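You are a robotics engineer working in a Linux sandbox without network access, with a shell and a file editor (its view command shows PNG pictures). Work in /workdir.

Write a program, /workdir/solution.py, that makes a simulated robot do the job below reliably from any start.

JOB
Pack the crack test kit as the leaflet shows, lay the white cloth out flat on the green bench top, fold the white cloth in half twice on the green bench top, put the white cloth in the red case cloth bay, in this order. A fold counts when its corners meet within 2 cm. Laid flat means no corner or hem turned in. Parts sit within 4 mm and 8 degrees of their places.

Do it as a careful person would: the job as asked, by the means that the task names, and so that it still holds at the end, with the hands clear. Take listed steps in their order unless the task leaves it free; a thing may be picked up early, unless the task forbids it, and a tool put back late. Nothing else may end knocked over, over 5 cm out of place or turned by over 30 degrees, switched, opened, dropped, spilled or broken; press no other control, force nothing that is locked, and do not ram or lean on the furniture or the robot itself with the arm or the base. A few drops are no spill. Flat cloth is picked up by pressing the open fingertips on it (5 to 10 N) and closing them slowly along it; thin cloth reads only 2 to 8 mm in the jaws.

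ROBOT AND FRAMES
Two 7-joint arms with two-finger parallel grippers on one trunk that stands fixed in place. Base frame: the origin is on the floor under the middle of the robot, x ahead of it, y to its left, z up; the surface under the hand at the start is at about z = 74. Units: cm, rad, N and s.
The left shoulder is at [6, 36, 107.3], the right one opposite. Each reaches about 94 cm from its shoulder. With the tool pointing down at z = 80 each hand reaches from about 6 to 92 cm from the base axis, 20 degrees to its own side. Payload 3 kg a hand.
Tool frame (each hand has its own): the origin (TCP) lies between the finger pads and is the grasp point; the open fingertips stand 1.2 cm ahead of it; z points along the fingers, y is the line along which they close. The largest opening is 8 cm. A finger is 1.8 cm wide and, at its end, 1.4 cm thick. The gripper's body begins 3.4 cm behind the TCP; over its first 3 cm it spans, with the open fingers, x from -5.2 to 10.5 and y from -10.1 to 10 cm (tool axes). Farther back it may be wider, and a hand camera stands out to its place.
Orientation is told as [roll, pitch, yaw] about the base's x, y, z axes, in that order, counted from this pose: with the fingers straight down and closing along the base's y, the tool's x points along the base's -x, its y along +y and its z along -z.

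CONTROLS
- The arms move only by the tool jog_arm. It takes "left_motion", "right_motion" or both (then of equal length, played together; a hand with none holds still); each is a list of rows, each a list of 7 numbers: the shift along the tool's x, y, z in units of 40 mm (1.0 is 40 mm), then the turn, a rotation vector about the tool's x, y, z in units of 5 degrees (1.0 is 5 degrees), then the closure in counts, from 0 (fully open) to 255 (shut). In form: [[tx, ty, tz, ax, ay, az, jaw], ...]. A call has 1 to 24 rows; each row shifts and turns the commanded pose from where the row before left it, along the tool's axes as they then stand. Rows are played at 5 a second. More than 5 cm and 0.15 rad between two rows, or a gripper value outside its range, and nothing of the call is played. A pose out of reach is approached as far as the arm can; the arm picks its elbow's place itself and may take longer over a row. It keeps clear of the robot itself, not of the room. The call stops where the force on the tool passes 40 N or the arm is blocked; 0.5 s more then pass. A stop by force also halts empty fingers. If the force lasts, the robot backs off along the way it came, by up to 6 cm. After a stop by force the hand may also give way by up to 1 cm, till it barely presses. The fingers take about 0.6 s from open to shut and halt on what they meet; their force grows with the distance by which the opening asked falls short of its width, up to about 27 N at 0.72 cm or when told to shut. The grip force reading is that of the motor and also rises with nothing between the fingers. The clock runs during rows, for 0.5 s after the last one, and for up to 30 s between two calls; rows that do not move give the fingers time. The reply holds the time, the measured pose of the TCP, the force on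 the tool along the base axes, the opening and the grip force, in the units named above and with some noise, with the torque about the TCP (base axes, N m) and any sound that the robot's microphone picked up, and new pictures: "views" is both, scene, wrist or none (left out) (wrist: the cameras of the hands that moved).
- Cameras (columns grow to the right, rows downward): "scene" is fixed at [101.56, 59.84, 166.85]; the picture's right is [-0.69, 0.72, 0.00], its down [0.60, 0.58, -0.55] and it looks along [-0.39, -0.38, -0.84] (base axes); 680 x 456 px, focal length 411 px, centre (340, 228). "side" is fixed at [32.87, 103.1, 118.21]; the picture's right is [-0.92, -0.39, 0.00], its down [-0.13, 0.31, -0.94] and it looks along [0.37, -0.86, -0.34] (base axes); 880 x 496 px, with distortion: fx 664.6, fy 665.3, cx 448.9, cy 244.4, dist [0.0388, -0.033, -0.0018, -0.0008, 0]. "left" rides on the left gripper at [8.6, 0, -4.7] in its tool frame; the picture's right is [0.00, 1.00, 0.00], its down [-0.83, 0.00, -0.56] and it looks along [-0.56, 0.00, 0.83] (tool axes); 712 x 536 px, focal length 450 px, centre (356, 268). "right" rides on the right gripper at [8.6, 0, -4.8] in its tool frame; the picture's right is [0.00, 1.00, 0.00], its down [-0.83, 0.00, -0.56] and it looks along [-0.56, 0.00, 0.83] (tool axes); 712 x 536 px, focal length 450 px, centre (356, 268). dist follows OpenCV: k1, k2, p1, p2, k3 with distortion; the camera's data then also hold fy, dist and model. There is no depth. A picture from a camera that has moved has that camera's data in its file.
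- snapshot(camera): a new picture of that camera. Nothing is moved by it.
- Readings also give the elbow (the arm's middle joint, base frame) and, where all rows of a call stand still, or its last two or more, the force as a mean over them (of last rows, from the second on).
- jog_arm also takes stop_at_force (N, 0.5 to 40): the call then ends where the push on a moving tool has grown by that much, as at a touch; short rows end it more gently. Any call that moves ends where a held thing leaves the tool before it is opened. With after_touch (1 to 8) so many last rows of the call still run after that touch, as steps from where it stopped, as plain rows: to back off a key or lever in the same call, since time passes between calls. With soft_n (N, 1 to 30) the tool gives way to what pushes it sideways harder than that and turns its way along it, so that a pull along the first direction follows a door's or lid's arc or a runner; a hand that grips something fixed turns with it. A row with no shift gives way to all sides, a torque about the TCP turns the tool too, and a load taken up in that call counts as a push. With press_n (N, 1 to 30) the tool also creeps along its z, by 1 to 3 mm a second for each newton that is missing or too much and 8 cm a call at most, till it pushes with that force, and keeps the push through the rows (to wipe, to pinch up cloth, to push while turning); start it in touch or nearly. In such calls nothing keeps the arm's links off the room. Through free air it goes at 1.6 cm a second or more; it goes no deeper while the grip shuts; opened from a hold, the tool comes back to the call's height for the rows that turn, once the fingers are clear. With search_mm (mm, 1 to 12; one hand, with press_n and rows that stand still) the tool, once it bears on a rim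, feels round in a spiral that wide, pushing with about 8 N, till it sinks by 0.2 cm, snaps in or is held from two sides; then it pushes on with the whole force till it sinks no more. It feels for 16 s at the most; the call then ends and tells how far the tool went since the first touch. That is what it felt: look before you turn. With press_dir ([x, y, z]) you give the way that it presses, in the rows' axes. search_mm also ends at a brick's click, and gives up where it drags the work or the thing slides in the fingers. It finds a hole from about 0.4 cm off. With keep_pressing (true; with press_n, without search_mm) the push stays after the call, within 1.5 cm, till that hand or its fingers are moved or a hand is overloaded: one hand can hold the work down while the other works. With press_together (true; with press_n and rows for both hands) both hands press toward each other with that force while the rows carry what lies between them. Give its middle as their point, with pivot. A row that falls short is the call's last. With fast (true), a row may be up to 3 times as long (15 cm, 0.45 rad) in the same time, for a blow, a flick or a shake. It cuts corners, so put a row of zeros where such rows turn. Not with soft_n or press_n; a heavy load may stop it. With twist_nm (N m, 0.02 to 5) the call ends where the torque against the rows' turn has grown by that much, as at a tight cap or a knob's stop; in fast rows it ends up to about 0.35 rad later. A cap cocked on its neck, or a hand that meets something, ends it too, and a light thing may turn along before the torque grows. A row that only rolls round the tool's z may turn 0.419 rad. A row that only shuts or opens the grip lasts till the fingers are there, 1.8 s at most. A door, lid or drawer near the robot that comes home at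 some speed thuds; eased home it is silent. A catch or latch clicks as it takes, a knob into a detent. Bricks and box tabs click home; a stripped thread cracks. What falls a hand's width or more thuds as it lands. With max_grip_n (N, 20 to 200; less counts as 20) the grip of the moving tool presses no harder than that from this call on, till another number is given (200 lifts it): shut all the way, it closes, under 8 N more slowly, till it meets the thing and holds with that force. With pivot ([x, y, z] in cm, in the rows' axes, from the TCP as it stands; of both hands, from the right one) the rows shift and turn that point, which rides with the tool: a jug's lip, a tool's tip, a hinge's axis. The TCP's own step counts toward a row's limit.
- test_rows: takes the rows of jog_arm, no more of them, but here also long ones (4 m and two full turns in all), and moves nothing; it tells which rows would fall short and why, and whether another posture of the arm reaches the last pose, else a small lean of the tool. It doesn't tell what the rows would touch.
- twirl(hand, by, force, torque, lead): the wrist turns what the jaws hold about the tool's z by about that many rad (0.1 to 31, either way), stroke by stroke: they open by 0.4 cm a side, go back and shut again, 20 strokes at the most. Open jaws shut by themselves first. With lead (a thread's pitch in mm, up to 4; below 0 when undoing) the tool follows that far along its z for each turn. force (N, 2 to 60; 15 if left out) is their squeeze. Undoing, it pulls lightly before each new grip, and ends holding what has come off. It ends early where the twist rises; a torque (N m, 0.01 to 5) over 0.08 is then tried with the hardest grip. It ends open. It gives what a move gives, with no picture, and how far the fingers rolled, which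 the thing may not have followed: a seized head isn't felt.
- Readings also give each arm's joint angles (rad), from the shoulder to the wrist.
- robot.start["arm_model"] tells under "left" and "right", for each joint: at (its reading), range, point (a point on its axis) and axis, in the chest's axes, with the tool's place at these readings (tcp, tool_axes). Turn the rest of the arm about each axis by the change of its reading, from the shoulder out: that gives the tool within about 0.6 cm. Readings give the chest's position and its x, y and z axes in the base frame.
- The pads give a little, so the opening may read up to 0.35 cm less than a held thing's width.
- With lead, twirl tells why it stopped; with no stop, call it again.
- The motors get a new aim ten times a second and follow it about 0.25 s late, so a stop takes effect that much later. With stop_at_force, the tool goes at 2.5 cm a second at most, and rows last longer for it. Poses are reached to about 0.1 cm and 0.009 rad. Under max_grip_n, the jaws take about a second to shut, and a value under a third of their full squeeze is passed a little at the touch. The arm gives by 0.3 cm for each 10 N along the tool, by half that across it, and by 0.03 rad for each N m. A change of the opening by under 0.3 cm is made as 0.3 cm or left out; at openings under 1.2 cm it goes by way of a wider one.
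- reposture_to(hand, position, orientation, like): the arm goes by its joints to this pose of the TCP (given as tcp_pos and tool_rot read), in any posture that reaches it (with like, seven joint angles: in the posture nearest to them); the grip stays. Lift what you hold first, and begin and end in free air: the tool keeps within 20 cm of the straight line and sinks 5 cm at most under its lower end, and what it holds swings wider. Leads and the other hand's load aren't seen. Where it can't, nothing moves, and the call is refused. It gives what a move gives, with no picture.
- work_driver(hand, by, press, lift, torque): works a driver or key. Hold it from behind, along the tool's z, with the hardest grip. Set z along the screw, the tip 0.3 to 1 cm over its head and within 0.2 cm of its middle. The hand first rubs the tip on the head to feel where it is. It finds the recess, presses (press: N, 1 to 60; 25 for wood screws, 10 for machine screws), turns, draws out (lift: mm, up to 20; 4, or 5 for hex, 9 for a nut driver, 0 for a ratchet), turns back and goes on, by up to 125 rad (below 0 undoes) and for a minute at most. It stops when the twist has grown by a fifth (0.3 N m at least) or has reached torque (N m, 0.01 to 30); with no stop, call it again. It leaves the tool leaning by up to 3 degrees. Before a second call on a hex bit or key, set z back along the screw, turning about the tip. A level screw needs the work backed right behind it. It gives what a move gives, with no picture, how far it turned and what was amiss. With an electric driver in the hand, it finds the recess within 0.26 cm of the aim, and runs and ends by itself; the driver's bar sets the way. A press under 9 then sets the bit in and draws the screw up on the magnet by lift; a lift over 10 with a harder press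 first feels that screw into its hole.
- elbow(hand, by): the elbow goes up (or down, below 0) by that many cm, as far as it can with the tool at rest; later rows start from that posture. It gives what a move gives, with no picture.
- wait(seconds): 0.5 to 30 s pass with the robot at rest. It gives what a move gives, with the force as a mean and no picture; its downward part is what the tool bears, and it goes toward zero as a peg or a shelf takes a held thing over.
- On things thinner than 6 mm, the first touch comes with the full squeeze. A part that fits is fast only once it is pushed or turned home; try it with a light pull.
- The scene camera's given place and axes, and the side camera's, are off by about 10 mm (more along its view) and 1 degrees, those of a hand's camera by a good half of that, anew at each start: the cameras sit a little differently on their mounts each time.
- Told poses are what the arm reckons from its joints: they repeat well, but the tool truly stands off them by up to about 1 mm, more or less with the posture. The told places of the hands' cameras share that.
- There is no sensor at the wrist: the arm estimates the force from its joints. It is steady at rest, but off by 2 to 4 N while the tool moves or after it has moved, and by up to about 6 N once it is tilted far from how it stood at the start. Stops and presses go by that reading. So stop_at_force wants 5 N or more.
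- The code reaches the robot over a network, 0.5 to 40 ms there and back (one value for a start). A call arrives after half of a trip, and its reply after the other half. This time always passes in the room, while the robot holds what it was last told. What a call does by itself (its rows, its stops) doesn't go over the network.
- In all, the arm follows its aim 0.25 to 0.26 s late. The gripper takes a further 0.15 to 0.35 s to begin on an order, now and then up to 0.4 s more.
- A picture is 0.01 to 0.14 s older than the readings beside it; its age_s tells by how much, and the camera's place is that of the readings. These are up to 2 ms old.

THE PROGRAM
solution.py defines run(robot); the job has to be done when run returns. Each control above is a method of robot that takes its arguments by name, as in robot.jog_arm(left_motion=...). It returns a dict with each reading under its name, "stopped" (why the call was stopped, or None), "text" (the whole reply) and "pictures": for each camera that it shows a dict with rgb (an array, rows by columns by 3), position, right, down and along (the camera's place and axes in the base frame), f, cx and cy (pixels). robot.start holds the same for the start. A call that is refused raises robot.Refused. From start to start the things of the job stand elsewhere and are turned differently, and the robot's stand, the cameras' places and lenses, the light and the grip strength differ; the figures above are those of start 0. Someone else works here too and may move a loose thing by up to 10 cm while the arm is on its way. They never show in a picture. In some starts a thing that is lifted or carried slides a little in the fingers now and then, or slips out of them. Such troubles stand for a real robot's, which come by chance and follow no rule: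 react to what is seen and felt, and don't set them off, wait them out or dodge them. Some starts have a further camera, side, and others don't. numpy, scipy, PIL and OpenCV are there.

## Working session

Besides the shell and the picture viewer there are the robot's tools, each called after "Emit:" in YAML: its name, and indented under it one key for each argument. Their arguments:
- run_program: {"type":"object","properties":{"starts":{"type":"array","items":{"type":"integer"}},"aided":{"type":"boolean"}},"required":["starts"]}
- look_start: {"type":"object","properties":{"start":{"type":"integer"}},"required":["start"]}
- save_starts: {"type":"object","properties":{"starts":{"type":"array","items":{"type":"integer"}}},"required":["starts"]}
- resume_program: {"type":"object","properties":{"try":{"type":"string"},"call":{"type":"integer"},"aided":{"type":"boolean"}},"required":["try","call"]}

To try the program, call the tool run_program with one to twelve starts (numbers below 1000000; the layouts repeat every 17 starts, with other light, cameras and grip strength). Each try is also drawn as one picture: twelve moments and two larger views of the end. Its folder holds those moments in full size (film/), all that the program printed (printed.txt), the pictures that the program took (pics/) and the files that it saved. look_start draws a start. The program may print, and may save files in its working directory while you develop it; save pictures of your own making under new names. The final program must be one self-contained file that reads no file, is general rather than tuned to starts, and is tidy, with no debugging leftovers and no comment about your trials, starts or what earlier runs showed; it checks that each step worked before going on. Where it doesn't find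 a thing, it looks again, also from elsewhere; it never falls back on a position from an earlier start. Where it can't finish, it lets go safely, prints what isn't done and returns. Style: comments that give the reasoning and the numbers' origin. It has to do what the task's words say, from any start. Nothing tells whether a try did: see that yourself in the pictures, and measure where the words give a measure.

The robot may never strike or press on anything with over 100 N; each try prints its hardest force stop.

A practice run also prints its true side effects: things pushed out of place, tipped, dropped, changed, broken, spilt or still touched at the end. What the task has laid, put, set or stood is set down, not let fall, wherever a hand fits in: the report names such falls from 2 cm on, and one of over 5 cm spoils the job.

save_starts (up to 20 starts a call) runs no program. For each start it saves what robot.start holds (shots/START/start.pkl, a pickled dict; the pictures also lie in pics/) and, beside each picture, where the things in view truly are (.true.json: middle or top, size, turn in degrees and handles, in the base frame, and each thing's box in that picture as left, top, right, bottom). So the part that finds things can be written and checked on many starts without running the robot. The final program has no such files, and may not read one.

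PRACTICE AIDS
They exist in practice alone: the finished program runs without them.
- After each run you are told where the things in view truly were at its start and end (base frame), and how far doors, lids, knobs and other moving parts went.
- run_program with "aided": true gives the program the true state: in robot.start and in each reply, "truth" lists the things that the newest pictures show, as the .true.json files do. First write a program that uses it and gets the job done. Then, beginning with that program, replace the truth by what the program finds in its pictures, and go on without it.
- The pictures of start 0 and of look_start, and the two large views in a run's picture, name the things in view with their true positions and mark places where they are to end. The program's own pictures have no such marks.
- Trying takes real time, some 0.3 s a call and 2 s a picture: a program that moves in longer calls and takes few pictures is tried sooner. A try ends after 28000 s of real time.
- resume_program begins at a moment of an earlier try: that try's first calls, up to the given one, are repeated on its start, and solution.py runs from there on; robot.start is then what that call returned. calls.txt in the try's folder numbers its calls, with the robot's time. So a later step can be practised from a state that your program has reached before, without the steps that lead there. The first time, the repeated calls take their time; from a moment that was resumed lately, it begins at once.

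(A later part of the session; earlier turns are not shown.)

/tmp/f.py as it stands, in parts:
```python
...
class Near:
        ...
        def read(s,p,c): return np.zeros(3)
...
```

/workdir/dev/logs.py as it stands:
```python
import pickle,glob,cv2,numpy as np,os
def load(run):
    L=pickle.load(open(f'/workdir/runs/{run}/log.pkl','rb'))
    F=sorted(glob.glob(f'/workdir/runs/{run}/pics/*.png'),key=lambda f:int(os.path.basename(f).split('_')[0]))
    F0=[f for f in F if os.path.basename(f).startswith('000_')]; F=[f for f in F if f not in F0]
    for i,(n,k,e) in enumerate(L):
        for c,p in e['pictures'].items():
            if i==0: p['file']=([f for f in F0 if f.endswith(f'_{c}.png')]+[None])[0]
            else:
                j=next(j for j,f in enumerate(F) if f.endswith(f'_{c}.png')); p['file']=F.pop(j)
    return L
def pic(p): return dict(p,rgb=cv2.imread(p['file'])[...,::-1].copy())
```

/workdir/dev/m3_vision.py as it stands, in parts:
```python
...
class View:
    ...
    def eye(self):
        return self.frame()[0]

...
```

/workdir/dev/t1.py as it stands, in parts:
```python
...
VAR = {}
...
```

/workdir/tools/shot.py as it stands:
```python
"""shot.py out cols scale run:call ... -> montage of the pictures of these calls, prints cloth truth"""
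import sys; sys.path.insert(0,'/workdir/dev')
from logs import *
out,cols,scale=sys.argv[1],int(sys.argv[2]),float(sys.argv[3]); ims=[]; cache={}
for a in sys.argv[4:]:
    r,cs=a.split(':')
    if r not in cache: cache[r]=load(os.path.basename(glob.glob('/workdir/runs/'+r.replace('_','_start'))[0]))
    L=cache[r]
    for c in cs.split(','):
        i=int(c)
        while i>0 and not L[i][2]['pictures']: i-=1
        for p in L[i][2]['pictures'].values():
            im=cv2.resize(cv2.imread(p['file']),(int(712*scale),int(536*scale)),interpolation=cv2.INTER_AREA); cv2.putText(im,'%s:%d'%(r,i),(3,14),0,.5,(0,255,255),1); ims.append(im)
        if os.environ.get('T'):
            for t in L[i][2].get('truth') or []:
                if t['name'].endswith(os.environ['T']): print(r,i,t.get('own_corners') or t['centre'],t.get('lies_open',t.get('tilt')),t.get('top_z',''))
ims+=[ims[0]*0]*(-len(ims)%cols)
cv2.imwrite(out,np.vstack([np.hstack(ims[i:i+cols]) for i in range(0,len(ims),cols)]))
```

Emit:
run_program:
  starts: [102,103,104,105,107,110,112,113,115,116,117,118]
  aided: true

```text
start 102: the program ran to its end; ended at 505 s after 262 calls; force stops 0; side effects: none; picture: runs/061_start102/film.png
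truly, at the start (base frame, cm): blue cleaner can middle [62.3, -3.9, 81.5], turned 177.0 degrees; red dye can middle [53.9, 6.2, 81.5], turned 50.0 degrees; white developer can middle [69.1, 4.5, 81.5], turned 162.0 degrees; inspection torch middle [83.4, 5.4, 79.6], turned -112.0 degrees; stand magnifier middle [79.1, 14.3, 76.3], turned 12.0 degrees; brass block brush middle [61.7, 12.3, 76.0], turned 2.0 degrees; white cloth middle [64.5, -20.3, 74.6], its own corners [[53.1, -20.0, 74.2], [47.1, -36.6, 74.1], [78.0, -23.4, 74.1], [82.1, -2.6, 74.1]], 54% lying open; green bench top top [70.5, 5.0, 74.0], turned -90.0 degrees; red case cloth bay top [55.9, 38.8, 74.4], turned -90.0 degrees; red case middle [60.5, 35.0, 76.4], turned -90.0 degrees; test kit leaflet middle [92.4, 44.8, 87.3], turned -90.0 degrees
truly, at the end (base frame, cm): blue cleaner can middle [72.6, 45.5, 81.9], turned 177.0 degrees; red dye can middle [72.6, 36.0, 81.9], turned 51.0 degrees; white developer can middle [72.5, 26.4, 81.9], turned 162.0 degrees; inspection torch middle [64.8, 23.6, 80.0], turned -112.0 degrees; stand magnifier middle [58.6, 23.6, 76.7], turned -44.0 degrees; brass block brush middle [49.6, 23.6, 76.4], turned -90.0 degrees; white cloth middle [55.9, 38.9, 74.8], its own corners [[65.9, 30.8, 74.5], [64.6, 29.4, 74.5], [64.1, 29.7, 74.7], [61.1, 27.8, 74.8]], 28% lying open; green bench top top [70.5, 5.0, 74.0], turned -90.0 degrees; red case cloth bay top [55.9, 38.9, 74.4], turned -90.0 degrees
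b0.0 f0.5 packed 248 S flat 0.99 strip 2.7/0.5 square 5.2 bay 5.7 t505

start 103: the program ran to its end; ended at 533 s after 277 calls; force stops 0; side effects: none; picture: runs/061_start103/film.png
truly, at the start (base frame, cm): blue cleaner can middle [44.2, 1.9, 81.5], turned -177.0 degrees; red dye can middle [59.7, -5.0, 81.5], turned -22.0 degrees; white developer can middle [68.3, -8.5, 81.5], turned -19.0 degrees; inspection torch middle [53.0, -16.0, 79.6], turned 59.0 degrees; stand magnifier middle [66.2, 4.3, 76.3], turned -122.0 degrees; brass block brush middle [40.2, -16.1, 76.0], turned -31.0 degrees; white cloth middle [55.8, -35.0, 74.6], its own corners [[45.0, -31.4, 74.2], [34.5, -45.6, 74.1], [67.9, -41.7, 74.1], [77.8, -23.0, 74.1]], 54% lying open; green bench top top [65.5, -5.0, 74.0], turned -90.0 degrees; red case cloth bay top [50.9, 28.8, 74.4], turned -90.0 degrees; red case middle [55.5, 25.0, 76.4], turned -90.0 degrees; test kit leaflet middle [84.6, 33.9, 87.3], turned -90.0 degrees
truly, at the end (base frame, cm): blue cleaner can middle [67.5, 35.5, 81.9], turned -166.0 degrees; red dye can middle [67.5, 25.9, 81.9], turned -22.0 degrees; white developer can middle [67.5, 16.4, 81.9], turned -18.0 degrees; inspection torch middle [59.8, 13.7, 80.0], turned 82.0 degrees; stand magnifier middle [53.4, 13.6, 76.7], turned 38.0 degrees; brass block brush middle [44.6, 13.7, 76.4], turned 90.0 degrees; white cloth middle [51.3, 29.8, 74.8], its own corners [[60.6, 20.8, 74.6], [60.6, 21.5, 74.5], [60.5, 21.9, 74.7], [57.3, 18.8, 74.9]], 27% lying open; green bench top top [65.5, -5.0, 74.0], turned -90.0 degrees; red case cloth bay top [50.9, 28.8, 74.4], turned -90.0 degrees
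b0.3 f0.5 packed 253 S flat 1.0 strip 2.6/0.4 square 5.4 bay 4.5 t533

start 104: the program ran to its end; ended at 513 s after 273 calls; force stops 0; side effects: none; picture: runs/061_start104/film.png
truly, at the start (base frame, cm): blue cleaner can middle [62.7, -0.9, 81.5], turned 39.0 degrees; red dye can middle [53.6, 5.8, 81.5], turned -50.0 degrees; white developer can middle [44.2, 0.7, 81.5], turned -156.0 degrees; inspection torch middle [71.4, 9.2, 79.6], turned 99.0 degrees; stand magnifier middle [55.2, -7.4, 76.3], turned -77.0 degrees; brass block brush middle [42.8, -10.8, 76.0], turned -20.0 degrees; white cloth middle [60.1, -25.0, 74.6], its own corners [[48.9, -22.8, 74.2], [40.4, -38.3, 74.1], [73.2, -30.1, 74.1], [80.2, -10.2, 74.1]], 54% lying open; green bench top top [65.5, 0.0, 74.0], turned -90.0 degrees; red case cloth bay top [50.9, 33.8, 74.4], turned -90.0 degrees; red case middle [55.5, 30.0, 76.4], turned -90.0 degrees
truly, at the end (base frame, cm): blue cleaner can middle [67.5, 40.5, 81.9], turned 39.0 degrees; red dye can middle [67.6, 30.9, 81.9], turned -73.0 degrees; white developer can middle [67.6, 21.5, 81.9], turned -157.0 degrees; inspection torch middle [59.7, 18.6, 80.0], turned 110.0 degrees; stand magnifier middle [53.5, 18.7, 76.7], turned -77.0 degrees; brass block brush middle [44.7, 18.7, 76.4], turned 90.0 degrees; white cloth middle [50.1, 33.8, 74.9], its own corners [[58.5, 25.6, 75.2], [56.8, 23.6, 74.5], [56.1, 22.6, 75.1], [57.1, 23.5, 74.8]], 28% lying open; green bench top top [65.5, 0.0, 74.0], turned -90.0 degrees; red case cloth bay top [50.9, 33.8, 74.4], turned -90.0 degrees
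Not done: putting it in the bay (the cloth does not lie within the bay).
b0.3 f0.5 packed 211 S flat 0.99 strip 1.4/0.9 square 2.6 !put_in_bay t512

start 105: the program ran to its end; ended at 495 s after 270 calls; force stops 0; side effects: none; picture: runs/061_start105/film.png
truly, at the start (base frame, cm): blue cleaner can middle [37.2, -11.1, 81.5], turned 73.0 degrees; red dye can middle [57.2, -3.4, 81.5], turned 30.0 degrees; white developer can middle [56.6, -12.1, 81.5], turned -7.0 degrees; inspection torch middle [71.7, -6.1, 79.6], turned 84.0 degrees; stand magnifier middle [49.1, -3.9, 76.3], turned -22.0 degrees; brass block brush middle [43.0, -17.3, 76.0], turned -88.0 degrees; white cloth middle [51.9, -35.9, 74.6], its own corners [[40.6, -33.9, 74.2], [32.3, -49.5, 74.1], [64.8, -41.0, 74.1], [71.9, -21.0, 74.1]], 54% lying open; green bench top top [60.5, -10.0, 74.0], turned -90.0 degrees; red case cloth bay top [45.9, 23.8, 74.4], turned -90.0 degrees; red case middle [50.5, 20.0, 76.4], turned -90.0 degrees; test kit leaflet middle [79.0, 28.4, 87.3], turned -90.0 degrees
truly, at the end (base frame, cm): blue cleaner can middle [62.5, 30.4, 81.9], turned 73.0 degrees; red dye can middle [62.5, 21.0, 81.9], turned 30.0 degrees; white developer can middle [62.5, 11.4, 81.9], turned -7.0 degrees; inspection torch middle [54.7, 8.6, 80.0], turned 95.0 degrees; stand magnifier middle [48.4, 8.7, 76.7], turned -28.0 degrees; brass block brush middle [39.6, 8.7, 76.4], turned -90.0 degrees; white cloth middle [46.2, 24.6, 74.9], its own corners [[54.9, 16.0, 74.9], [54.8, 15.8, 74.5], [54.6, 14.6, 74.6], [54.5, 15.8, 74.8]], 26% lying open; green bench top top [60.5, -10.0, 74.0], turned -90.0 degrees; red case cloth bay top [45.9, 23.8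, 74.4], turned -90.0 degrees
b0.3 f0.5 packed 245 S flat 0.99 strip 1.2/1.1 square 2.2 bay 1.4 t495

start 107: the program ran to its end; ended at 497 s after 256 calls; force stops 0; side effects: none; picture: runs/061_start107/film.png
truly, at the start (base frame, cm): blue cleaner can middle [61.9, 8.2, 81.5], turned 164.0 degrees; red dye can middle [66.8, -1.0, 81.5], turned 25.0 degrees; white developer can middle [44.6, 1.7, 81.5], turned 43.0 degrees; inspection torch middle [54.7, 10.8, 79.6], turned -81.0 degrees; stand magnifier middle [38.5, 15.0, 76.3], turned -17.0 degrees; brass block brush middle [46.7, 11.2, 76.0], turned 71.0 degrees; white cloth middle [59.8, -27.9, 74.6], its own corners [[48.9, -24.7, 74.2], [38.7, -38.7, 74.1], [72.0, -34.5, 74.1], [81.5, -15.5, 74.1]], 53% lying open; red case cloth bay top [50.9, 38.8, 74.4], turned -90.0 degrees; red case middle [55.5, 35.0, 76.4], turned -90.0 degrees; test kit leaflet middle [85.0, 34.4, 87.3], turned -89.0 degrees
truly, at the end (base frame, cm): blue cleaner can middle [67.5, 45.5, 81.9], turned 176.0 degrees; red dye can middle [67.5, 36.0, 81.9], turned 24.0 degrees; white developer can middle [67.6, 26.4, 81.9], turned 42.0 degrees; inspection torch middle [59.7, 23.7, 80.0], turned -81.0 degrees; stand magnifier middle [53.5, 23.7, 76.7], turned -13.0 degrees; brass block brush middle [44.7, 23.6, 76.4], turned 90.0 degrees; white cloth middle [51.5, 39.2, 74.8], its own corners [[62.1, 32.1, 74.5], [60.3, 30.0, 74.5], [60.1, 30.0, 74.7], [58.4, 29.5, 75.6]], 27% lying open; green bench top top [65.5, 5.0, 74.0], turned -90.0 degrees; red case cloth bay top [50.9, 38.9, 74.4], turned -90.0 degrees
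b0.0 f2.5 packed 246 S flat 1.0 strip 3.2/0.7 square 4.8 bay 4.5 t497

start 110: the program ran to its end; ended at 536 s after 282 calls; force stops 0; side effects: none; picture: runs/061_start110/film.png
truly, at the start (base frame, cm): blue cleaner can middle [53.9, 13.1, 81.5], turned 120.0 degrees; red dye can middle [63.8, 7.8, 81.5], turned -47.0 degrees; white developer can middle [62.3, -0.2, 81.5], turned -178.0 degrees; inspection torch middle [72.0, 5.9, 79.6], turned -177.0 degrees; stand magnifier middle [77.5, -2.4, 76.3], turned 78.0 degrees; brass block brush middle [50.5, 0.2, 76.0], turned 30.0 degrees; white cloth middle [65.1, -22.1, 74.6], its own corners [[53.8, -20.7, 74.2], [46.1, -36.3, 74.1], [78.3, -26.7, 74.1], [84.5, -6.4, 74.1]], 53% lying open; green bench top top [75.5, 5.0, 74.0], turned -90.0 degrees; red case cloth bay top [60.9, 38.8, 74.4], turned -90.0 degrees; red case middle [65.5, 35.0, 76.4], turned -90.0 degrees; test kit leaflet middle [96.7, 30.7, 87.3], turned -91.0 degrees
truly, at the end (base frame, cm): blue cleaner can middle [77.6, 45.4, 81.9], turned 120.0 degrees; red dye can middle [77.5, 35.9, 81.9], turned -48.0 degrees; white developer can middle [77.4, 26.4, 81.9], turned -178.0 degrees; inspection torch middle [69.8, 23.6, 80.0], turned -177.0 degrees; stand magnifier middle [63.4, 23.6, 76.7], turned 91.0 degrees; brass block brush middle [54.7, 23.7, 76.4], turned 90.0 degrees; white cloth middle [60.5, 39.6, 74.9], its own corners [[68.4, 30.5, 75.0], [68.7, 29.8, 74.5], [68.3, 29.6, 74.7], [68.1, 30.3, 74.9]], 26% lying open; green bench top top [75.5, 5.0, 74.0], turned -90.0 degrees; red case cloth bay top [60.9, 38.8, 74.4], turned -90.0 degrees
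b0.3 f2.5 packed 230 S flat 0.99 strip 1.5/1.0 square 1.7 bay 0.9 t535

start 112: the program ran to its end; ended at 516 s after 271 calls; force stops 0; side effects: none; picture: runs/061_start112/film.png
truly, at the start (base frame, cm): blue cleaner can middle [46.1, -1.8, 81.5], turned 44.0 degrees; red dye can middle [36.8, -11.2, 81.5], turned -18.0 degrees; white developer can middle [59.7, 1.7, 81.5], turned 50.0 degrees; inspection torch middle [45.9, 5.9, 79.6], turned 58.0 degrees; stand magnifier middle [54.5, -10.5, 76.3], turned 14.0 degrees; brass block brush middle [35.8, 2.9, 76.0], turned 47.0 degrees; white cloth middle [57.4, -35.6, 74.6], its own corners [[47.4, -29.9, 74.2], [34.4, -41.8, 74.1], [68.0, -44.5, 74.1], [81.2, -28.0, 74.1]], 54% lying open; green bench top top [60.5, -5.0, 74.0], turned -90.0 degrees; red case cloth bay top [45.9, 28.8, 74.4], turned -90.0 degrees; red case middle [50.5, 25.0, 76.4], turned -90.0 degrees; test kit leaflet middle [80.9, 36.3, 87.3], turned -90.0 degrees
truly, at the end (base frame, cm): blue cleaner can middle [62.6, 35.6, 81.9], turned 17.0 degrees; red dye can middle [62.6, 25.9, 81.9], turned -18.0 degrees; white developer can middle [62.6, 16.5, 81.9], turned 50.0 degrees; inspection torch middle [54.8, 13.7, 80.0], turned 70.0 degrees; stand magnifier middle [48.5, 13.7, 76.7], turned -10.0 degrees; brass block brush middle [39.7, 13.6, 76.4], turned 90.0 degrees; white cloth middle [46.1, 29.0, 74.9], its own corners [[55.2, 20.6, 74.7], [53.8, 19.6, 74.5], [53.6, 17.9, 74.7], [55.1, 20.8, 74.6]], 28% lying open; green bench top top [60.5, -5.0, 74.0], turned -90.0 degrees; red case cloth bay top [45.9, 28.9, 74.4], turned -90.0 degrees
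b0.0 f0.5 packed 253 S flat 0.99 strip 1.3/1.1 square 12.4 bay 3.3 t516

start 113: the program ran to its end; ended at 567 s after 291 calls; force stops 0; side effects: none; picture: runs/061_start113/film.png
truly, at the start (base frame, cm): blue cleaner can middle [53.0, -1.3, 81.5], turned 112.0 degrees; red dye can middle [74.9, -15.7, 81.5], turned 174.0 degrees; white developer can middle [67.5, -6.1, 81.5], turned 19.0 degrees; inspection torch middle [44.6, -13.0, 79.6], turned 113.0 degrees; stand magnifier middle [54.1, -12.1, 76.3], turned 167.0 degrees; brass block brush middle [75.2, -3.6, 76.0], turned 17.0 degrees; white cloth middle [65.3, -37.2, 74.6], its own corners [[54.1, -34.5, 74.2], [44.9, -49.4, 74.2], [77.9, -43.1, 74.1], [86.2, -23.5, 74.1]], 54% lying open; green bench top top [70.5, -10.0, 74.0], turned -90.0 degrees; red case cloth bay top [55.9, 23.8, 74.4], turned -90.0 degrees; red case middle [60.5, 20.0, 76.4], turned -90.0 degrees; test kit leaflet middle [91.0, 25.3, 87.3], turned -92.0 degrees
truly, at the end (base frame, cm): blue cleaner can middle [72.5, 30.6, 81.9], turned 112.0 degrees; red dye can middle [72.5, 21.0, 81.9], turned -140.0 degrees; white developer can middle [72.6, 11.5, 81.9], turned 19.0 degrees; inspection torch middle [64.6, 8.7, 80.0], turned 147.0 degrees; stand magnifier middle [58.6, 8.7, 76.7], turned 167.0 degrees; brass block brush middle [49.6, 8.7, 76.4], turned -90.0 degrees; white cloth middle [55.7, 22.8, 74.8], its own corners [[65.7, 14.5, 75.0], [63.3, 13.9, 74.5], [63.1, 12.6, 75.1], [64.3, 12.9, 75.2]], 28% lying open; green bench top top [70.5, -10.0, 74.0], turned -90.0 degrees; red case cloth bay top [55.9, 23.9, 74.4], turned -90.0 degrees
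b0.3 f0.5 packed 236 S flat 1.0 strip 1.4/1.3 square 2.0 bay 3.2 t567

start 115: the program ran to its end; ended at 480 s after 255 calls; force stops 0; side effects: none; picture: runs/061_start115/film.png
truly, at the start (base frame, cm): blue cleaner can middle [36.2, -4.9, 81.5], turned -161.0 degrees; red dye can middle [50.0, -5.0, 81.5], turned 68.0 degrees; white developer can middle [77.5, -0.8, 81.5], turned -74.0 degrees; inspection torch middle [65.8, -2.4, 79.6], turned -8.0 degrees; stand magnifier middle [69.4, -14.0, 76.3], turned -15.0 degrees; brass block brush middle [49.4, -16.4, 76.0], turned 116.0 degrees; white cloth middle [50.4, -37.6, 74.6], its own corners [[39.1, -35.7, 74.2], [31.2, -51.5, 74.1], [63.5, -42.4, 74.1], [70.1, -22.2, 74.1]], 54% lying open; green bench top top [60.5, -10.0, 74.0], turned -90.0 degrees; red case cloth bay top [45.9, 23.8, 74.4], turned -90.0 degrees; red case middle [50.5, 20.0, 76.4], turned -90.0 degrees; test kit leaflet middle [79.3, 27.2, 87.3], turned -89.0 degrees
truly, at the end (base frame, cm): blue cleaner can middle [62.5, 30.5, 81.9], turned -161.0 degrees; red dye can middle [62.5, 20.9, 81.9], turned 68.0 degrees; white developer can middle [62.5, 11.6, 81.9], turned -85.0 degrees; inspection torch middle [54.8, 8.6, 80.0], turned 3.0 degrees; stand magnifier middle [48.5, 8.5, 76.7], turned -15.0 degrees; brass block brush middle [39.5, 8.6, 76.5], turned 90.0 degrees; white cloth middle [45.3, 24.2, 74.8], its own corners [[55.4, 16.7, 74.5], [52.3, 14.1, 74.5], [51.4, 12.9, 74.5], [53.5, 14.7, 75.0]], 29% lying open; green bench top top [60.5, -10.0, 74.0], turned -90.0 degrees; red case cloth bay top [45.9, 23.8, 74.4], turned -90.0 degrees
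b0.0 f2.5 packed 221 S flat 0.99 strip 1.3/1.0 square 3.2 bay 5.5 t480

start 116: the program ran to its end; ended at 458 s after 235 calls; force stops 0; side effects: none; picture: runs/061_start116/film.png
truly, at the start (base frame, cm): blue cleaner can middle [47.8, 9.8, 81.5], turned -33.0 degrees; red dye can middle [28.6, -4.8, 81.5], turned 111.0 degrees; white developer can middle [57.6, 8.9, 81.5], turned 161.0 degrees; inspection torch middle [46.4, -5.0, 79.6], turned -57.0 degrees; stand magnifier middle [31.2, 6.5, 76.3], turned 35.0 degrees; brass block brush middle [38.3, 2.7, 76.0], turned -9.0 degrees; white cloth middle [51.3, -22.9, 74.6], its own corners [[40.0, -21.6, 74.2], [32.4, -37.3, 74.1], [64.5, -27.2, 74.1], [70.5, -6.8, 74.1]], 54% lying open; green bench top top [55.5, 5.0, 74.0], turned -90.0 degrees; red case cloth bay top [40.9, 38.8, 74.4], turned -90.0 degrees; red case middle [45.5, 35.0, 76.4], turned -90.0 degrees; test kit leaflet middle [74.3, 44.5, 87.3], turned -91.0 degrees
truly, at the end (base frame, cm): blue cleaner can middle [57.6, 45.4, 81.9], turned -33.0 degrees; red dye can middle [57.5, 35.9, 81.9], turned 111.0 degrees; white developer can middle [57.6, 26.4, 81.9], turned 161.0 degrees; inspection torch middle [49.8, 23.6, 80.0], turned -34.0 degrees; stand magnifier middle [43.4, 23.7, 76.7], turned 35.0 degrees; brass block brush middle [34.7, 23.6, 76.4], turned 90.0 degrees; white cloth middle [41.1, 38.8, 74.9], its own corners [[50.4, 31.3, 74.8], [49.8, 29.7, 74.5], [49.0, 28.3, 74.6], [49.9, 30.8, 74.7]], 26% lying open; green bench top top [55.5, 5.0, 74.0], turned -90.0 degrees; red case cloth bay top [40.9, 38.9, 74.4], turned -90.0 degrees; red case middle [45.5, 35.0, 76.4], turned -90.0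 degrees
b0.0 f0.5 packed 211 S flat 0.98 strip 0.7/0.9 square 1.9 bay 3.3 t458

start 117: the program ran to its end; ended at 499 s after 267 calls; force stops 0; side effects: none; picture: runs/061_start117/film.png
truly, at the start (base frame, cm): blue cleaner can middle [51.5, 18.0, 81.5], turned -11.0 degrees; red dye can middle [56.6, 4.2, 81.5], turned 56.0 degrees; white developer can middle [76.7, 16.5, 81.5], turned 130.0 degrees; inspection torch middle [65.5, 19.1, 79.6], turned 94.0 degrees; stand magnifier middle [48.1, 8.2, 76.3], turned 114.0 degrees; brass block brush middle [70.7, 7.7, 76.0], turned -67.0 degrees; white cloth middle [60.2, -17.9, 74.6], its own corners [[48.9, -16.2, 74.2], [41.0, -32.0, 74.1], [73.3, -22.6, 74.1], [79.7, -2.3, 74.1]], 53% lying open; green bench top top [65.5, 10.0, 74.0], turned -90.0 degrees; red case cloth bay top [50.9, 43.8, 74.4], turned -90.0 degrees; red case middle [55.5, 40.0, 76.4], turned -90.0 degrees; test kit leaflet middle [84.2, 51.2, 87.3], turned -92.0 degrees
truly, at the end (base frame, cm): blue cleaner can middle [67.5, 50.5, 81.9], turned 0.0 degrees; red dye can middle [67.6, 41.0, 81.9], turned 57.0 degrees; white developer can middle [67.6, 31.5, 81.9], turned 130.0 degrees; inspection torch middle [59.8, 28.7, 80.0], turned 94.0 degrees; stand magnifier middle [53.4, 28.7, 76.7], turned 114.0 degrees; brass block brush middle [44.7, 28.6, 76.4], turned -90.0 degrees; white cloth middle [50.9, 43.1, 74.9], its own corners [[62.0, 38.3, 74.5], [58.7, 32.9, 74.5], [57.7, 32.6, 74.7], [57.4, 32.6, 75.9]], 29% lying open; green bench top top [65.5, 10.0, 74.0], turned -90.0 degrees; red case cloth bay top [50.9, 43.9, 74.4], turned -90.0 degrees; red case middle [55.5, 40.0, 76.4], turned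 -90.0 degrees
Not done: putting it in the bay (the cloth does not lie within the bay).
b0.3 f2.5 packed 211 S flat 0.99 strip 1.4/1.2 square 1.7 !put_in_bay t499

start 118: the program ran to its end; ended at 511 s after 265 calls; force stops 0; side effects: none; picture: runs/061_start118/film.png
truly, at the start (base frame, cm): blue cleaner can middle [46.8, -1.9, 81.5], turned 161.0 degrees; red dye can middle [62.2, 6.4, 81.5], turned 62.0 degrees; white developer can middle [79.2, -1.1, 81.5], turned -156.0 degrees; inspection torch middle [54.9, -10.1, 79.6], turned 177.0 degrees; stand magnifier middle [70.6, -8.3, 76.3], turned -158.0 degrees; brass block brush middle [73.1, 8.8, 76.0], turned -126.0 degrees; white cloth middle [63.9, -31.1, 74.6], its own corners [[52.7, -28.3, 74.2], [43.5, -43.4, 74.1], [76.5, -37.0, 74.1], [84.8, -17.4, 74.1]], 54% lying open; green bench top top [70.5, 0.0, 74.0], turned -90.0 degrees; red case cloth bay top [55.9, 33.8, 74.4], turned -90.0 degrees; red case middle [60.5, 30.0, 76.4], turned -90.0 degrees
truly, at the end (base frame, cm): blue cleaner can middle [72.5, 40.4, 81.9], turned 156.0 degrees; red dye can middle [72.5, 30.9, 81.9], turned 61.0 degrees; white developer can middle [72.5, 21.4, 81.9], turned -163.0 degrees; inspection torch middle [64.7, 18.6, 80.0], turned -160.0 degrees; stand magnifier middle [58.5, 18.6, 76.7], turned -134.0 degrees; brass block brush middle [49.7, 18.7, 76.6], turned -92.0 degrees; white cloth middle [56.1, 34.8, 74.9], its own corners [[65.9, 26.5, 74.6], [63.8, 25.2, 74.5], [63.3, 25.1, 74.6], [65.5, 26.4, 74.5]], 26% lying open; green bench top top [70.5, 0.0, 74.0], turned -90.0 degrees; red case cloth bay top [55.9, 33.8, 74.4], turned -90.0 degrees
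b0.3 f2.5 packed 243 S flat 1.0 strip 1.2/1.1 square 2.8 bay 3.0 t510
```

```bash
cd /workdir && cat > tools/st.py <<'E'
"""st.py run: corners relative to the mean at each stage"""
import sys,glob,re,ast,numpy as np
run=sys.argv[1]; only=sys.argv[2].split(',') if len(sys.argv)>2 else None
def stages(d):
    out=[]
    for l in open(d+'/notes.txt'):
        m=re.match(r'\[(\d+) .*?\] CLOTH (.*?) \S+ (\[\[.*\]\])',l)
        if m: out.append((m[2],int(m[1]),np.array(ast.literal_eval(m[3]))))
        m=re.match(r'\[(\d+) .*?\] (widths?|VAR|aims) (.*)',l)
        if m: out.append((m[2],int(m[1]),m[3]))
    return out
f=lambda v:'('+' '.join('%4.1f'%x for x in v)+')'
if __name__=='__main__':
  for d in sorted(glob.glob('/workdir/runs/%s_start*'%run)):
    if only and d.split('start')[1] not in only: continue
    S=stages(d); print(d.split('start')[1], open(d+'/printed.txt').read().strip().split('\n')[-1][:11]); fold=1
    for tag,n,c in S:
        if tag.startswith('width'): print('     w',c,end='')
        if isinstance(c,str) or tag in('seen','flat','pinched','turned'): continue
        A,B,C,D=c
        if fold==1 and tag in('hanging','strip'): print('  %3d %-9s A-D'%(n,tag),f(A-D),'B-C',f(B-C),end='\n' if tag=='strip' else '')
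        elif fold==2 and tag=='before': print('  %3d %-9s A-D'%(n,tag),f(A-D),'B-C',f(B-C),'len %.1f %.1f'%(np.linalg.norm(A-B),np.linalg.norm(D-C)),end='')
        elif fold==2:
            m=c.mean(0); R=np.eye(3)
            if tag.startswith('bay') or tag=='dropped': R=np.array([[0,1,0],[-1,0,0],[0,0,1]])
            print(('\n' if tag=='hanging' else '')+'  %3d %-10s'%(n,tag),' '.join(k+f((R@(c[i]-m))[[2,1] if tag=='hanging' else [0,1]]) for k,i in zip('ADCB',(0,3,2,1))),'%.1f'%max(np.linalg.norm((a-b)[:3]) for a in c for b in c),end='\n' if tag!='bay pinch' else '')
        if tag=='strip': fold=2
E
python3 tools/st.py 061 | grep -v "dropped" | cut -c1-190
```

```text
102 b0.0 f0.5 p
     w 0.24 0.24  198 hanging   A-D (-1.0 -0.9 -2.5) B-C (-0.9 -0.6  0.1)  205 strip     A-D (-2.5 -1.0  0.0) B-C (-0.2 -0.5  0.2)
  218 before    A-D ( 0.9 -2.6  0.0) B-C ( 0.6 -0.2  0.2) len 37.5 37.9     w 0.39 0.51
  227 hanging    A( 0.3 -0.7) D(-2.2  2.6) C( 0.9 -0.4) B( 1.0 -1.4) 5.2
  234 square     A( 0.0 -0.9) D(-2.4  2.7) C( 1.2 -0.5) B( 1.1 -1.2) 5.2
  252 bay pinch  A( 0.3 -1.0) D(-2.1  2.6) C( 0.9 -0.4) B( 0.8 -1.1) 4.6     w 0.96  255 bay landed A( 1.4 -2.0) D(-1.6  2.8) C( 0.3 -0.2) B(-0.0 -0.7) 5.7
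  261 bay        A( 1.4 -2.0) D(-1.6  2.8) C( 0.3 -0.2) B(-0.0 -0.7) 5.7
103 b0.3 f0.5 p
     w 0.23 0.23  212 hanging   A-D (-1.3 -0.8 -2.5) B-C (-0.7 -0.4  0.1)  219 strip     A-D (-2.5 -0.7  0.0) B-C (-0.2 -0.4  0.1)
  232 before    A-D ( 0.6 -2.5  0.0) B-C ( 0.5 -0.2  0.2) len 37.5 37.7     w 0.38 0.67
  241 hanging    A(-0.2 -0.8) D(-2.3  2.6) C( 1.2 -0.6) B( 1.4 -1.1) 6.2
  248 square     A(-0.3 -0.8) D(-2.4  2.6) C( 1.4 -0.8) B( 1.4 -1.2) 5.4
  266 bay pinch  A(-0.2 -0.6) D(-2.4  2.6) C( 1.4 -0.8) B( 1.2 -1.2) 5.2     w 0.35  269 bay landed A( 0.0 -0.9) D(-1.9  2.5) C( 1.2 -0.8) B( 0.7 -0.9) 4.5
  275 bay        A( 0.1 -0.9) D(-1.9  2.5) C( 1.2 -0.8) B( 0.8 -0.9) 4.5
104 b0.3 f0.5 p
     w 0.24 0.24  180 hanging   A-D (-1.6  0.6  1.1) B-C (-1.0  0.8 -0.2)  187 strip     A-D ( 1.2  0.7  0.0) B-C (-0.4  0.8  0.2)
  200 before    A-D (-0.6  1.1  0.0) B-C (-0.9 -0.3  0.2) len 37.2 37.4     w 0.59 0.45
  209 hanging    A(-0.7  1.2) D(-0.4  0.4) C(-0.3 -0.5) B( 1.5 -1.2) 3.7
  216 square     A(-0.9  0.6) D(-0.3  0.2) C(-0.1 -0.2) B( 1.4 -0.6) 2.6
  234 bay pinch  A(-0.2  0.8) D(-0.6  0.2) C(-0.3 -0.2) B( 1.2 -0.7) 2.1     w 0.24  237 bay landed A( 0.7  0.6) D(-0.5  0.9) C(-0.6 -0.3) B( 0.5 -1.0) 2.3
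105 b0.3 f0.5 p
     w 0.22 0.24  205 hanging   A-D (-1.3  0.5  1.0) B-C (-0.3  0.9  0.0)  212 strip     A-D ( 1.0  0.6  0.0) B-C (-0.4  1.0  0.3)
  225 before    A-D (-0.5  1.0  0.0) B-C (-1.0 -0.4  0.3) len 37.2 37.6     w 0.33 0.55
  235 hanging    A( 0.3  0.3) D(-0.5  0.7) C(-0.6 -0.5) B( 0.8 -0.5) 3.3
  242 square     A(-0.3  0.1) D(-0.7  0.4) C(-0.3 -0.1) B( 1.4 -0.4) 2.2
  260 bay pinch  A(-0.1  0.1) D(-0.6  0.4) C(-0.4 -0.1) B( 1.2 -0.4) 2.1     w 0.33  263 bay landed A( 0.4 -0.2) D( 0.2  0.2) C(-1.0  0.1) B( 0.2 -0.1) 1.5
  269 bay        A( 0.4 -0.2) D( 0.2  0.2) C(-1.0  0.1) B( 0.2 -0.1) 1.5
107 b0.0 f2.5 p
     w 0.23 0.23  192 hanging   A-D (-1.6 -1.2 -2.6) B-C (-1.2 -0.8  0.1)  199 strip     A-D (-2.9 -1.3 -0.1) B-C (-0.1 -0.7  0.1)
  212 before    A-D ( 1.1 -3.0 -0.2) B-C ( 0.6 -0.1  0.2) len 37.3 38.0     w 0.38 0.42
  221 hanging    A( 0.7 -1.2) D(-1.4  1.8) C(-0.7  0.2) B( 1.3 -0.8) 4.9
  228 square     A( 0.2 -1.2) D(-1.9  2.2) C(-0.1  0.0) B( 1.6 -1.1) 4.9
  246 bay pinch  A( 0.9 -1.4) D(-1.6  2.0) C(-0.5  0.2) B( 1.1 -0.9) 4.3     w 0.34  249 bay landed A( 1.7 -1.9) D(-0.9  1.8) C(-0.4  0.1) B(-0.4 -0.1) 4.7
  255 bay        A( 1.7 -1.9) D(-0.9  1.8) C(-0.4  0.1) B(-0.4 -0.1) 4.7
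110 b0.3 f2.5 p
     w 0.22 0.22  218 hanging   A-D (-1.6  1.0  1.2) B-C (-0.5  1.0 -0.3)  225 strip     A-D ( 1.0  1.1  0.0) B-C (-0.5  0.9  0.1)
  238 before    A-D (-0.9  1.1  0.0) B-C (-1.0 -0.4  0.2) len 37.3 37.3     w 0.34 0.78
  247 hanging    A( 0.0  0.2) D(-0.4  0.2) C(-0.6  0.1) B( 0.9 -0.5) 2.7
  254 square     A(-0.3 -0.2) D(-0.5  0.0) C(-0.3  0.4) B( 1.2 -0.3) 1.8
  272 bay pinch  A(-0.1 -0.1) D(-0.3  0.1) C(-0.4  0.5) B( 0.9 -0.4) 1.6     w 0.34  275 bay landed A( 0.4 -0.0) D( 0.2  0.3) C(-0.4  0.1) B(-0.2 -0.3) 1.0
  281 bay        A( 0.4 -0.0) D( 0.2  0.3) C(-0.4  0.1) B(-0.2 -0.3) 1.0
112 b0.0 f0.5 p
     w 0.23 0.24  206 hanging   A-D (-1.3  0.4  1.1) B-C (-1.7  0.9  0.3)  213 strip     A-D ( 1.1  0.6  0.0) B-C (-0.4  1.0  0.3)
  226 before    A-D (-0.5  1.2  0.1) B-C (-1.1 -0.4  0.3) len 37.3 37.8     w 0.34 0.39
  236 hanging    A( 1.0 -0.9) D( 0.5 -0.9) C(-1.2  1.5) B(-0.2  0.1) 3.3
  243 square     A(-2.3 -1.0) D(-2.7 -0.8) C(-3.7  1.2) B( 8.7  0.5) 12.4
  261 bay pinch  A(-2.1 -1.0) D(-2.5 -0.9) C(-3.7  1.1) B( 8.3  0.8) 12.0     w 0.34  264 bay landed A( 0.8 -0.8) D( 1.0 -0.7) C(-1.8  0.8) B(-0.1  0.6) 3.2
  270 bay        A( 0.9 -0.8) D( 1.1 -0.7) C(-1.8  0.8) B(-0.1  0.6) 3.3
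113 b0.3 f0.5 p
     w 0.25 0.25  226 hanging   A-D (-0.9  1.1  1.0) B-C (-1.1  1.2 -0.1)  233 strip     A-D ( 0.8  1.1 -0.4) B-C (-0.3  1.3  0.2)
  246 before    A-D (-0.9  0.8 -0.4) B-C (-1.3 -0.3  0.3) len 37.4 37.7     w 0.38 0.41
  255 hanging    A( 0.6 -0.6) D( 0.0 -0.2) C(-0.7  0.3) B( 0.0  0.4) 2.8
  262 square     A( 0.2 -1.0) D(-0.4 -0.4) C(-0.6  0.8) B( 0.8  0.4) 2.1
  280 bay pinch  A( 0.6 -1.0) D(-0.4 -0.4) C(-0.8  0.8) B( 0.6  0.5) 2.3     w 0.25  283 bay landed A( 1.0 -1.6) D(-0.6 -0.2) C(-0.9  1.0) B( 0.4  0.8) 3.2
  289 bay        A( 1.0 -1.6) D(-0.6 -0.2) C(-0.9  1.0) B( 0.4  0.8) 3.2
115 b0.0 f2.5 p
     w 0.22 0.22  190 hanging   A-D (-1.4  0.8  1.2) B-C (-1.3  1.0  0.0)  197 strip     A-D ( 1.1  0.7  0.0) B-C (-0.4  0.9  0.3)
  210 before    A-D (-0.7  1.1  0.1) B-C (-0.9 -0.4  0.3) len 37.3 37.4     w 0.34 0.46
  220 hanging    A( 1.3 -0.9) D( 0.1 -0.7) C(-1.2  1.1) B(-0.2  0.4) 3.2
  227 square     A( 0.7 -1.2) D(-0.2 -0.9) C(-1.0  1.6) B( 0.4  0.4) 3.2
  245 bay pinch  A( 1.4 -1.3) D(-0.1 -0.6) C(-1.3  1.5) B( 0.1  0.5) 3.9     w 0.22  248 bay landed A( 2.1 -2.2) D( 0.1 -0.4) C(-1.7  1.8) B(-0.5  0.9) 5.5
  254 bay        A( 2.1 -2.2) D( 0.1 -0.4) C(-1.7  1.8) B(-0.5  0.9) 5.5
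116 b0.0 f0.5 p
     w 0.26 0.26  168 hanging   A-D (-0.9 -0.1  0.8) B-C (-0.9  0.6  0.0)  175 strip     A-D ( 0.7  0.0  0.2) B-C (-0.3  0.8  0.2)
  188 before    A-D ( 0.1  0.7  0.2) B-C (-0.8 -0.2  0.2) len 37.0 37.8     w 0.58 0.42
  198 hanging    A( 1.1 -0.6) D( 0.4 -0.4) C(-1.2  0.7) B(-0.3  0.3) 3.2
  206 square     A( 0.5 -0.3) D(-0.0  0.0) C(-1.0  0.7) B( 0.6 -0.4) 1.9
  224 bay pinch  A( 0.8 -0.3) D( 0.2 -0.0) C(-1.2  0.8) B( 0.3 -0.3) 2.3     w 0.38  227 bay landed A( 1.3 -0.6) D( 0.8 -0.1) C(-1.7  0.8) B(-0.3 -0.0) 3.3
  233 bay        A( 1.3 -0.6) D( 0.8 -0.1) C(-1.7  0.8) B(-0.3 -0.0) 3.3
117 b0.3 f2.5 p
     w 0.25 0.25  174 hanging   A-D (-1.5  0.9  1.4) B-C (-0.9  1.0 -0.4)  181 strip     A-D ( 1.2  0.8  0.0) B-C (-0.6  1.0  0.2)
  194 before    A-D (-0.7  1.2  0.0) B-C (-0.9 -0.5  0.3) len 37.2 37.3     w 0.62 0.58
  203 hanging    A( 0.5 -0.2) D(-0.7  0.7) C(-0.7  0.2) B( 0.8 -0.8) 2.9
  210 square     A(-0.0 -0.4) D(-0.6  0.1) C(-0.3  0.6) B( 1.0 -0.4) 1.7
  228 bay pinch  A( 0.5 -0.6) D(-0.8  0.2) C(-0.5  0.7) B( 0.8 -0.3) 1.7     w 0.22  231 bay landed A( 3.1 -2.9) D(-1.4  1.5) C(-1.1  1.2) B(-0.7  0.3) 6.8
118 b0.3 f2.5 p
     w 0.23 0.23  201 hanging   A-D (-2.3  0.5  1.2) B-C (-1.1  1.1  0.0)  208 strip     A-D ( 1.1  0.5  0.0) B-C (-0.4  1.0  0.3)
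  221 before    A-D (-0.4  1.1  0.0) B-C (-1.0 -0.3  0.3) len 37.2 37.7     w 0.34 0.38
  230 hanging    A( 0.7 -1.0) D( 0.2 -1.0) C(-1.0  1.3) B( 0.2  0.8) 3.0
  237 square     A( 0.2 -1.1) D(-0.2 -0.9) C(-0.6  1.4) B( 0.6  0.6) 2.8
  255 bay pinch  A( 0.6 -1.0) D( 0.1 -0.9) C(-1.0  1.4) B( 0.3  0.5) 2.9     w 0.34  258 bay landed A( 0.7 -1.3) D( 0.6 -0.9) C(-0.7  1.3) B(-0.6  0.8) 3.0
  264 bay        A( 0.7 -1.3) D( 0.6 -0.9) C(-0.7  1.3) B(-0.6  0.8) 3.0
```

```bash
cd /workdir && python3 - <<'E'
import sys; sys.argv=['x','061']; sys.path.insert(0,'tools')
from st import *
import pickle
for s in (104,105,110,117,113,118,112,115,116):
    d='runs/061_start%d'%s; S=stages(d); L=pickle.load(open(d+'/log.pkl','rb'))
    bef=[x for x in S if x[0]=='before'][-1]; pin=[x for x in S if x[0]=='pinched'][-1]; hang=[x for x in S if x[0]=='hanging'][-1]
    A,B,C,D=bef[2][:,:2]; u=(B+C-A-D); u/=np.linalg.norm(u); v=np.array([-u[1],u[0]]); m=(A+B)/2
    out=[]
    for i in range(bef[1]+1,pin[1]):
        n,k,e=L[i]
        if n=='jog_arm' and i>bef[1]+1: out.append('L%.2f R%.2f'%tuple((np.array(e[h+'_tcp_pos'][:2])-m)@u for h in('left','right'))+(' w%.2f/%.2f'%(e['left_width'],e['right_width']) if i>bef[1]+3 else ''))
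    e=L[bef[1]+2][2]; ys=[(np.array(e[h+'_tcp_pos'][:2])-m)@v for h in('left','right')]
    H=hang[2]; g=(pin[2]-bef[2])[:,:2]@u
    print(s,bef[1],pin[1],'y %.1f %.1f'%tuple(ys),' | '.join(out),' gather',f(g),'lat %.2f'%((H[0,1]+H[3,1]-H[1,1]-H[2,1])/2),'vert %.2f'%((H[0,2]+H[3,2]-H[1,2]-H[2,2])/2), 'ang %.2f'%np.arctan2(u[1],u[0]))
E
```

```text
104 200 207 y 16.2 1.1 L0.65 R0.65 | L0.80 R0.88 | L0.81 R0.92 w0.70/1.29 | L0.59 R0.60 w0.59/0.45  gather ( 4.3 -4.2 -3.6  4.6) lat 1.65 vert -1.15 ang -0.06
105 225 232 y 16.0 1.0 L0.45 R0.57 | L0.68 R0.76 | L0.58 R0.84 w0.75/0.57 | L0.42 R0.58 w0.33/0.55  gather ( 3.8 -4.1 -3.7  3.7) lat 1.00 vert -0.20 ang -0.06
110 238 245 y 15.9 0.9 L0.67 R0.54 | L0.86 R0.84 | L0.97 R1.02 w0.84/0.81 | L0.66 R0.59 w0.34/0.78  gather ( 3.6 -3.5 -3.5  3.7) lat 0.40 vert -0.35 ang -0.05
117 194 201 y 16.0 1.0 L0.68 R0.42 | L0.84 R0.66 | L0.83 R0.87 w0.82/0.67 | L0.73 R0.50 w0.62/0.58  gather ( 3.7 -4.0 -3.7  3.7) lat 0.50 vert -0.15 ang -0.06
113 246 253 y 16.2 1.1 L0.73 R0.48 | L0.92 R0.71 | L0.94 R0.94 w0.85/0.71 | L0.76 R0.49 w0.38/0.41  gather ( 3.7 -3.5 -3.6  3.5) lat -0.75 vert 0.65 ang -0.05
118 221 228 y 15.8 0.8 L0.35 R0.27 | L0.49 R0.57 | L0.61 R0.67 w0.61/0.41 | L0.35 R0.30 w0.34/0.38  gather ( 3.8 -3.6 -3.7  4.0) lat -2.05 vert 0.85 ang -0.06
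112 226 233 y 16.0 1.1 L0.50 R0.01 | L0.72 R0.17 | L0.71 R0.25 w0.69/0.43 | L0.48 R0.01 w0.34/0.39  gather ( 3.5 -3.2 -3.0  3.4) lat -1.70 vert 1.40 ang -0.05
115 210 217 y 16.2 1.0 L0.68 R0.06 | L0.89 R0.31 | L0.81 R0.35 w0.66/0.69 | L0.70 R0.14 w0.34/0.46  gather ( 3.4 -3.0 -2.9  3.3) lat -1.55 vert 1.40 ang -0.05
116 188 195 y 15.9 0.8 L0.11 R0.15 | L0.32 R0.28 | L0.30 R0.37 w0.74/0.42 | L0.11 R0.14 w0.58/0.42  gather ( 3.5 -3.2 -3.3  3.7) lat -1.00 vert 1.50 ang -0.11
```

```bash
cd /workdir && python3 tools/shot.py view/a.png 4 0.56 061_104:200,206,207,209 061_110:238,244,245,247 061_118:221,227,228,230 061_115:210,216,217,220
```

```text
(no output)
```

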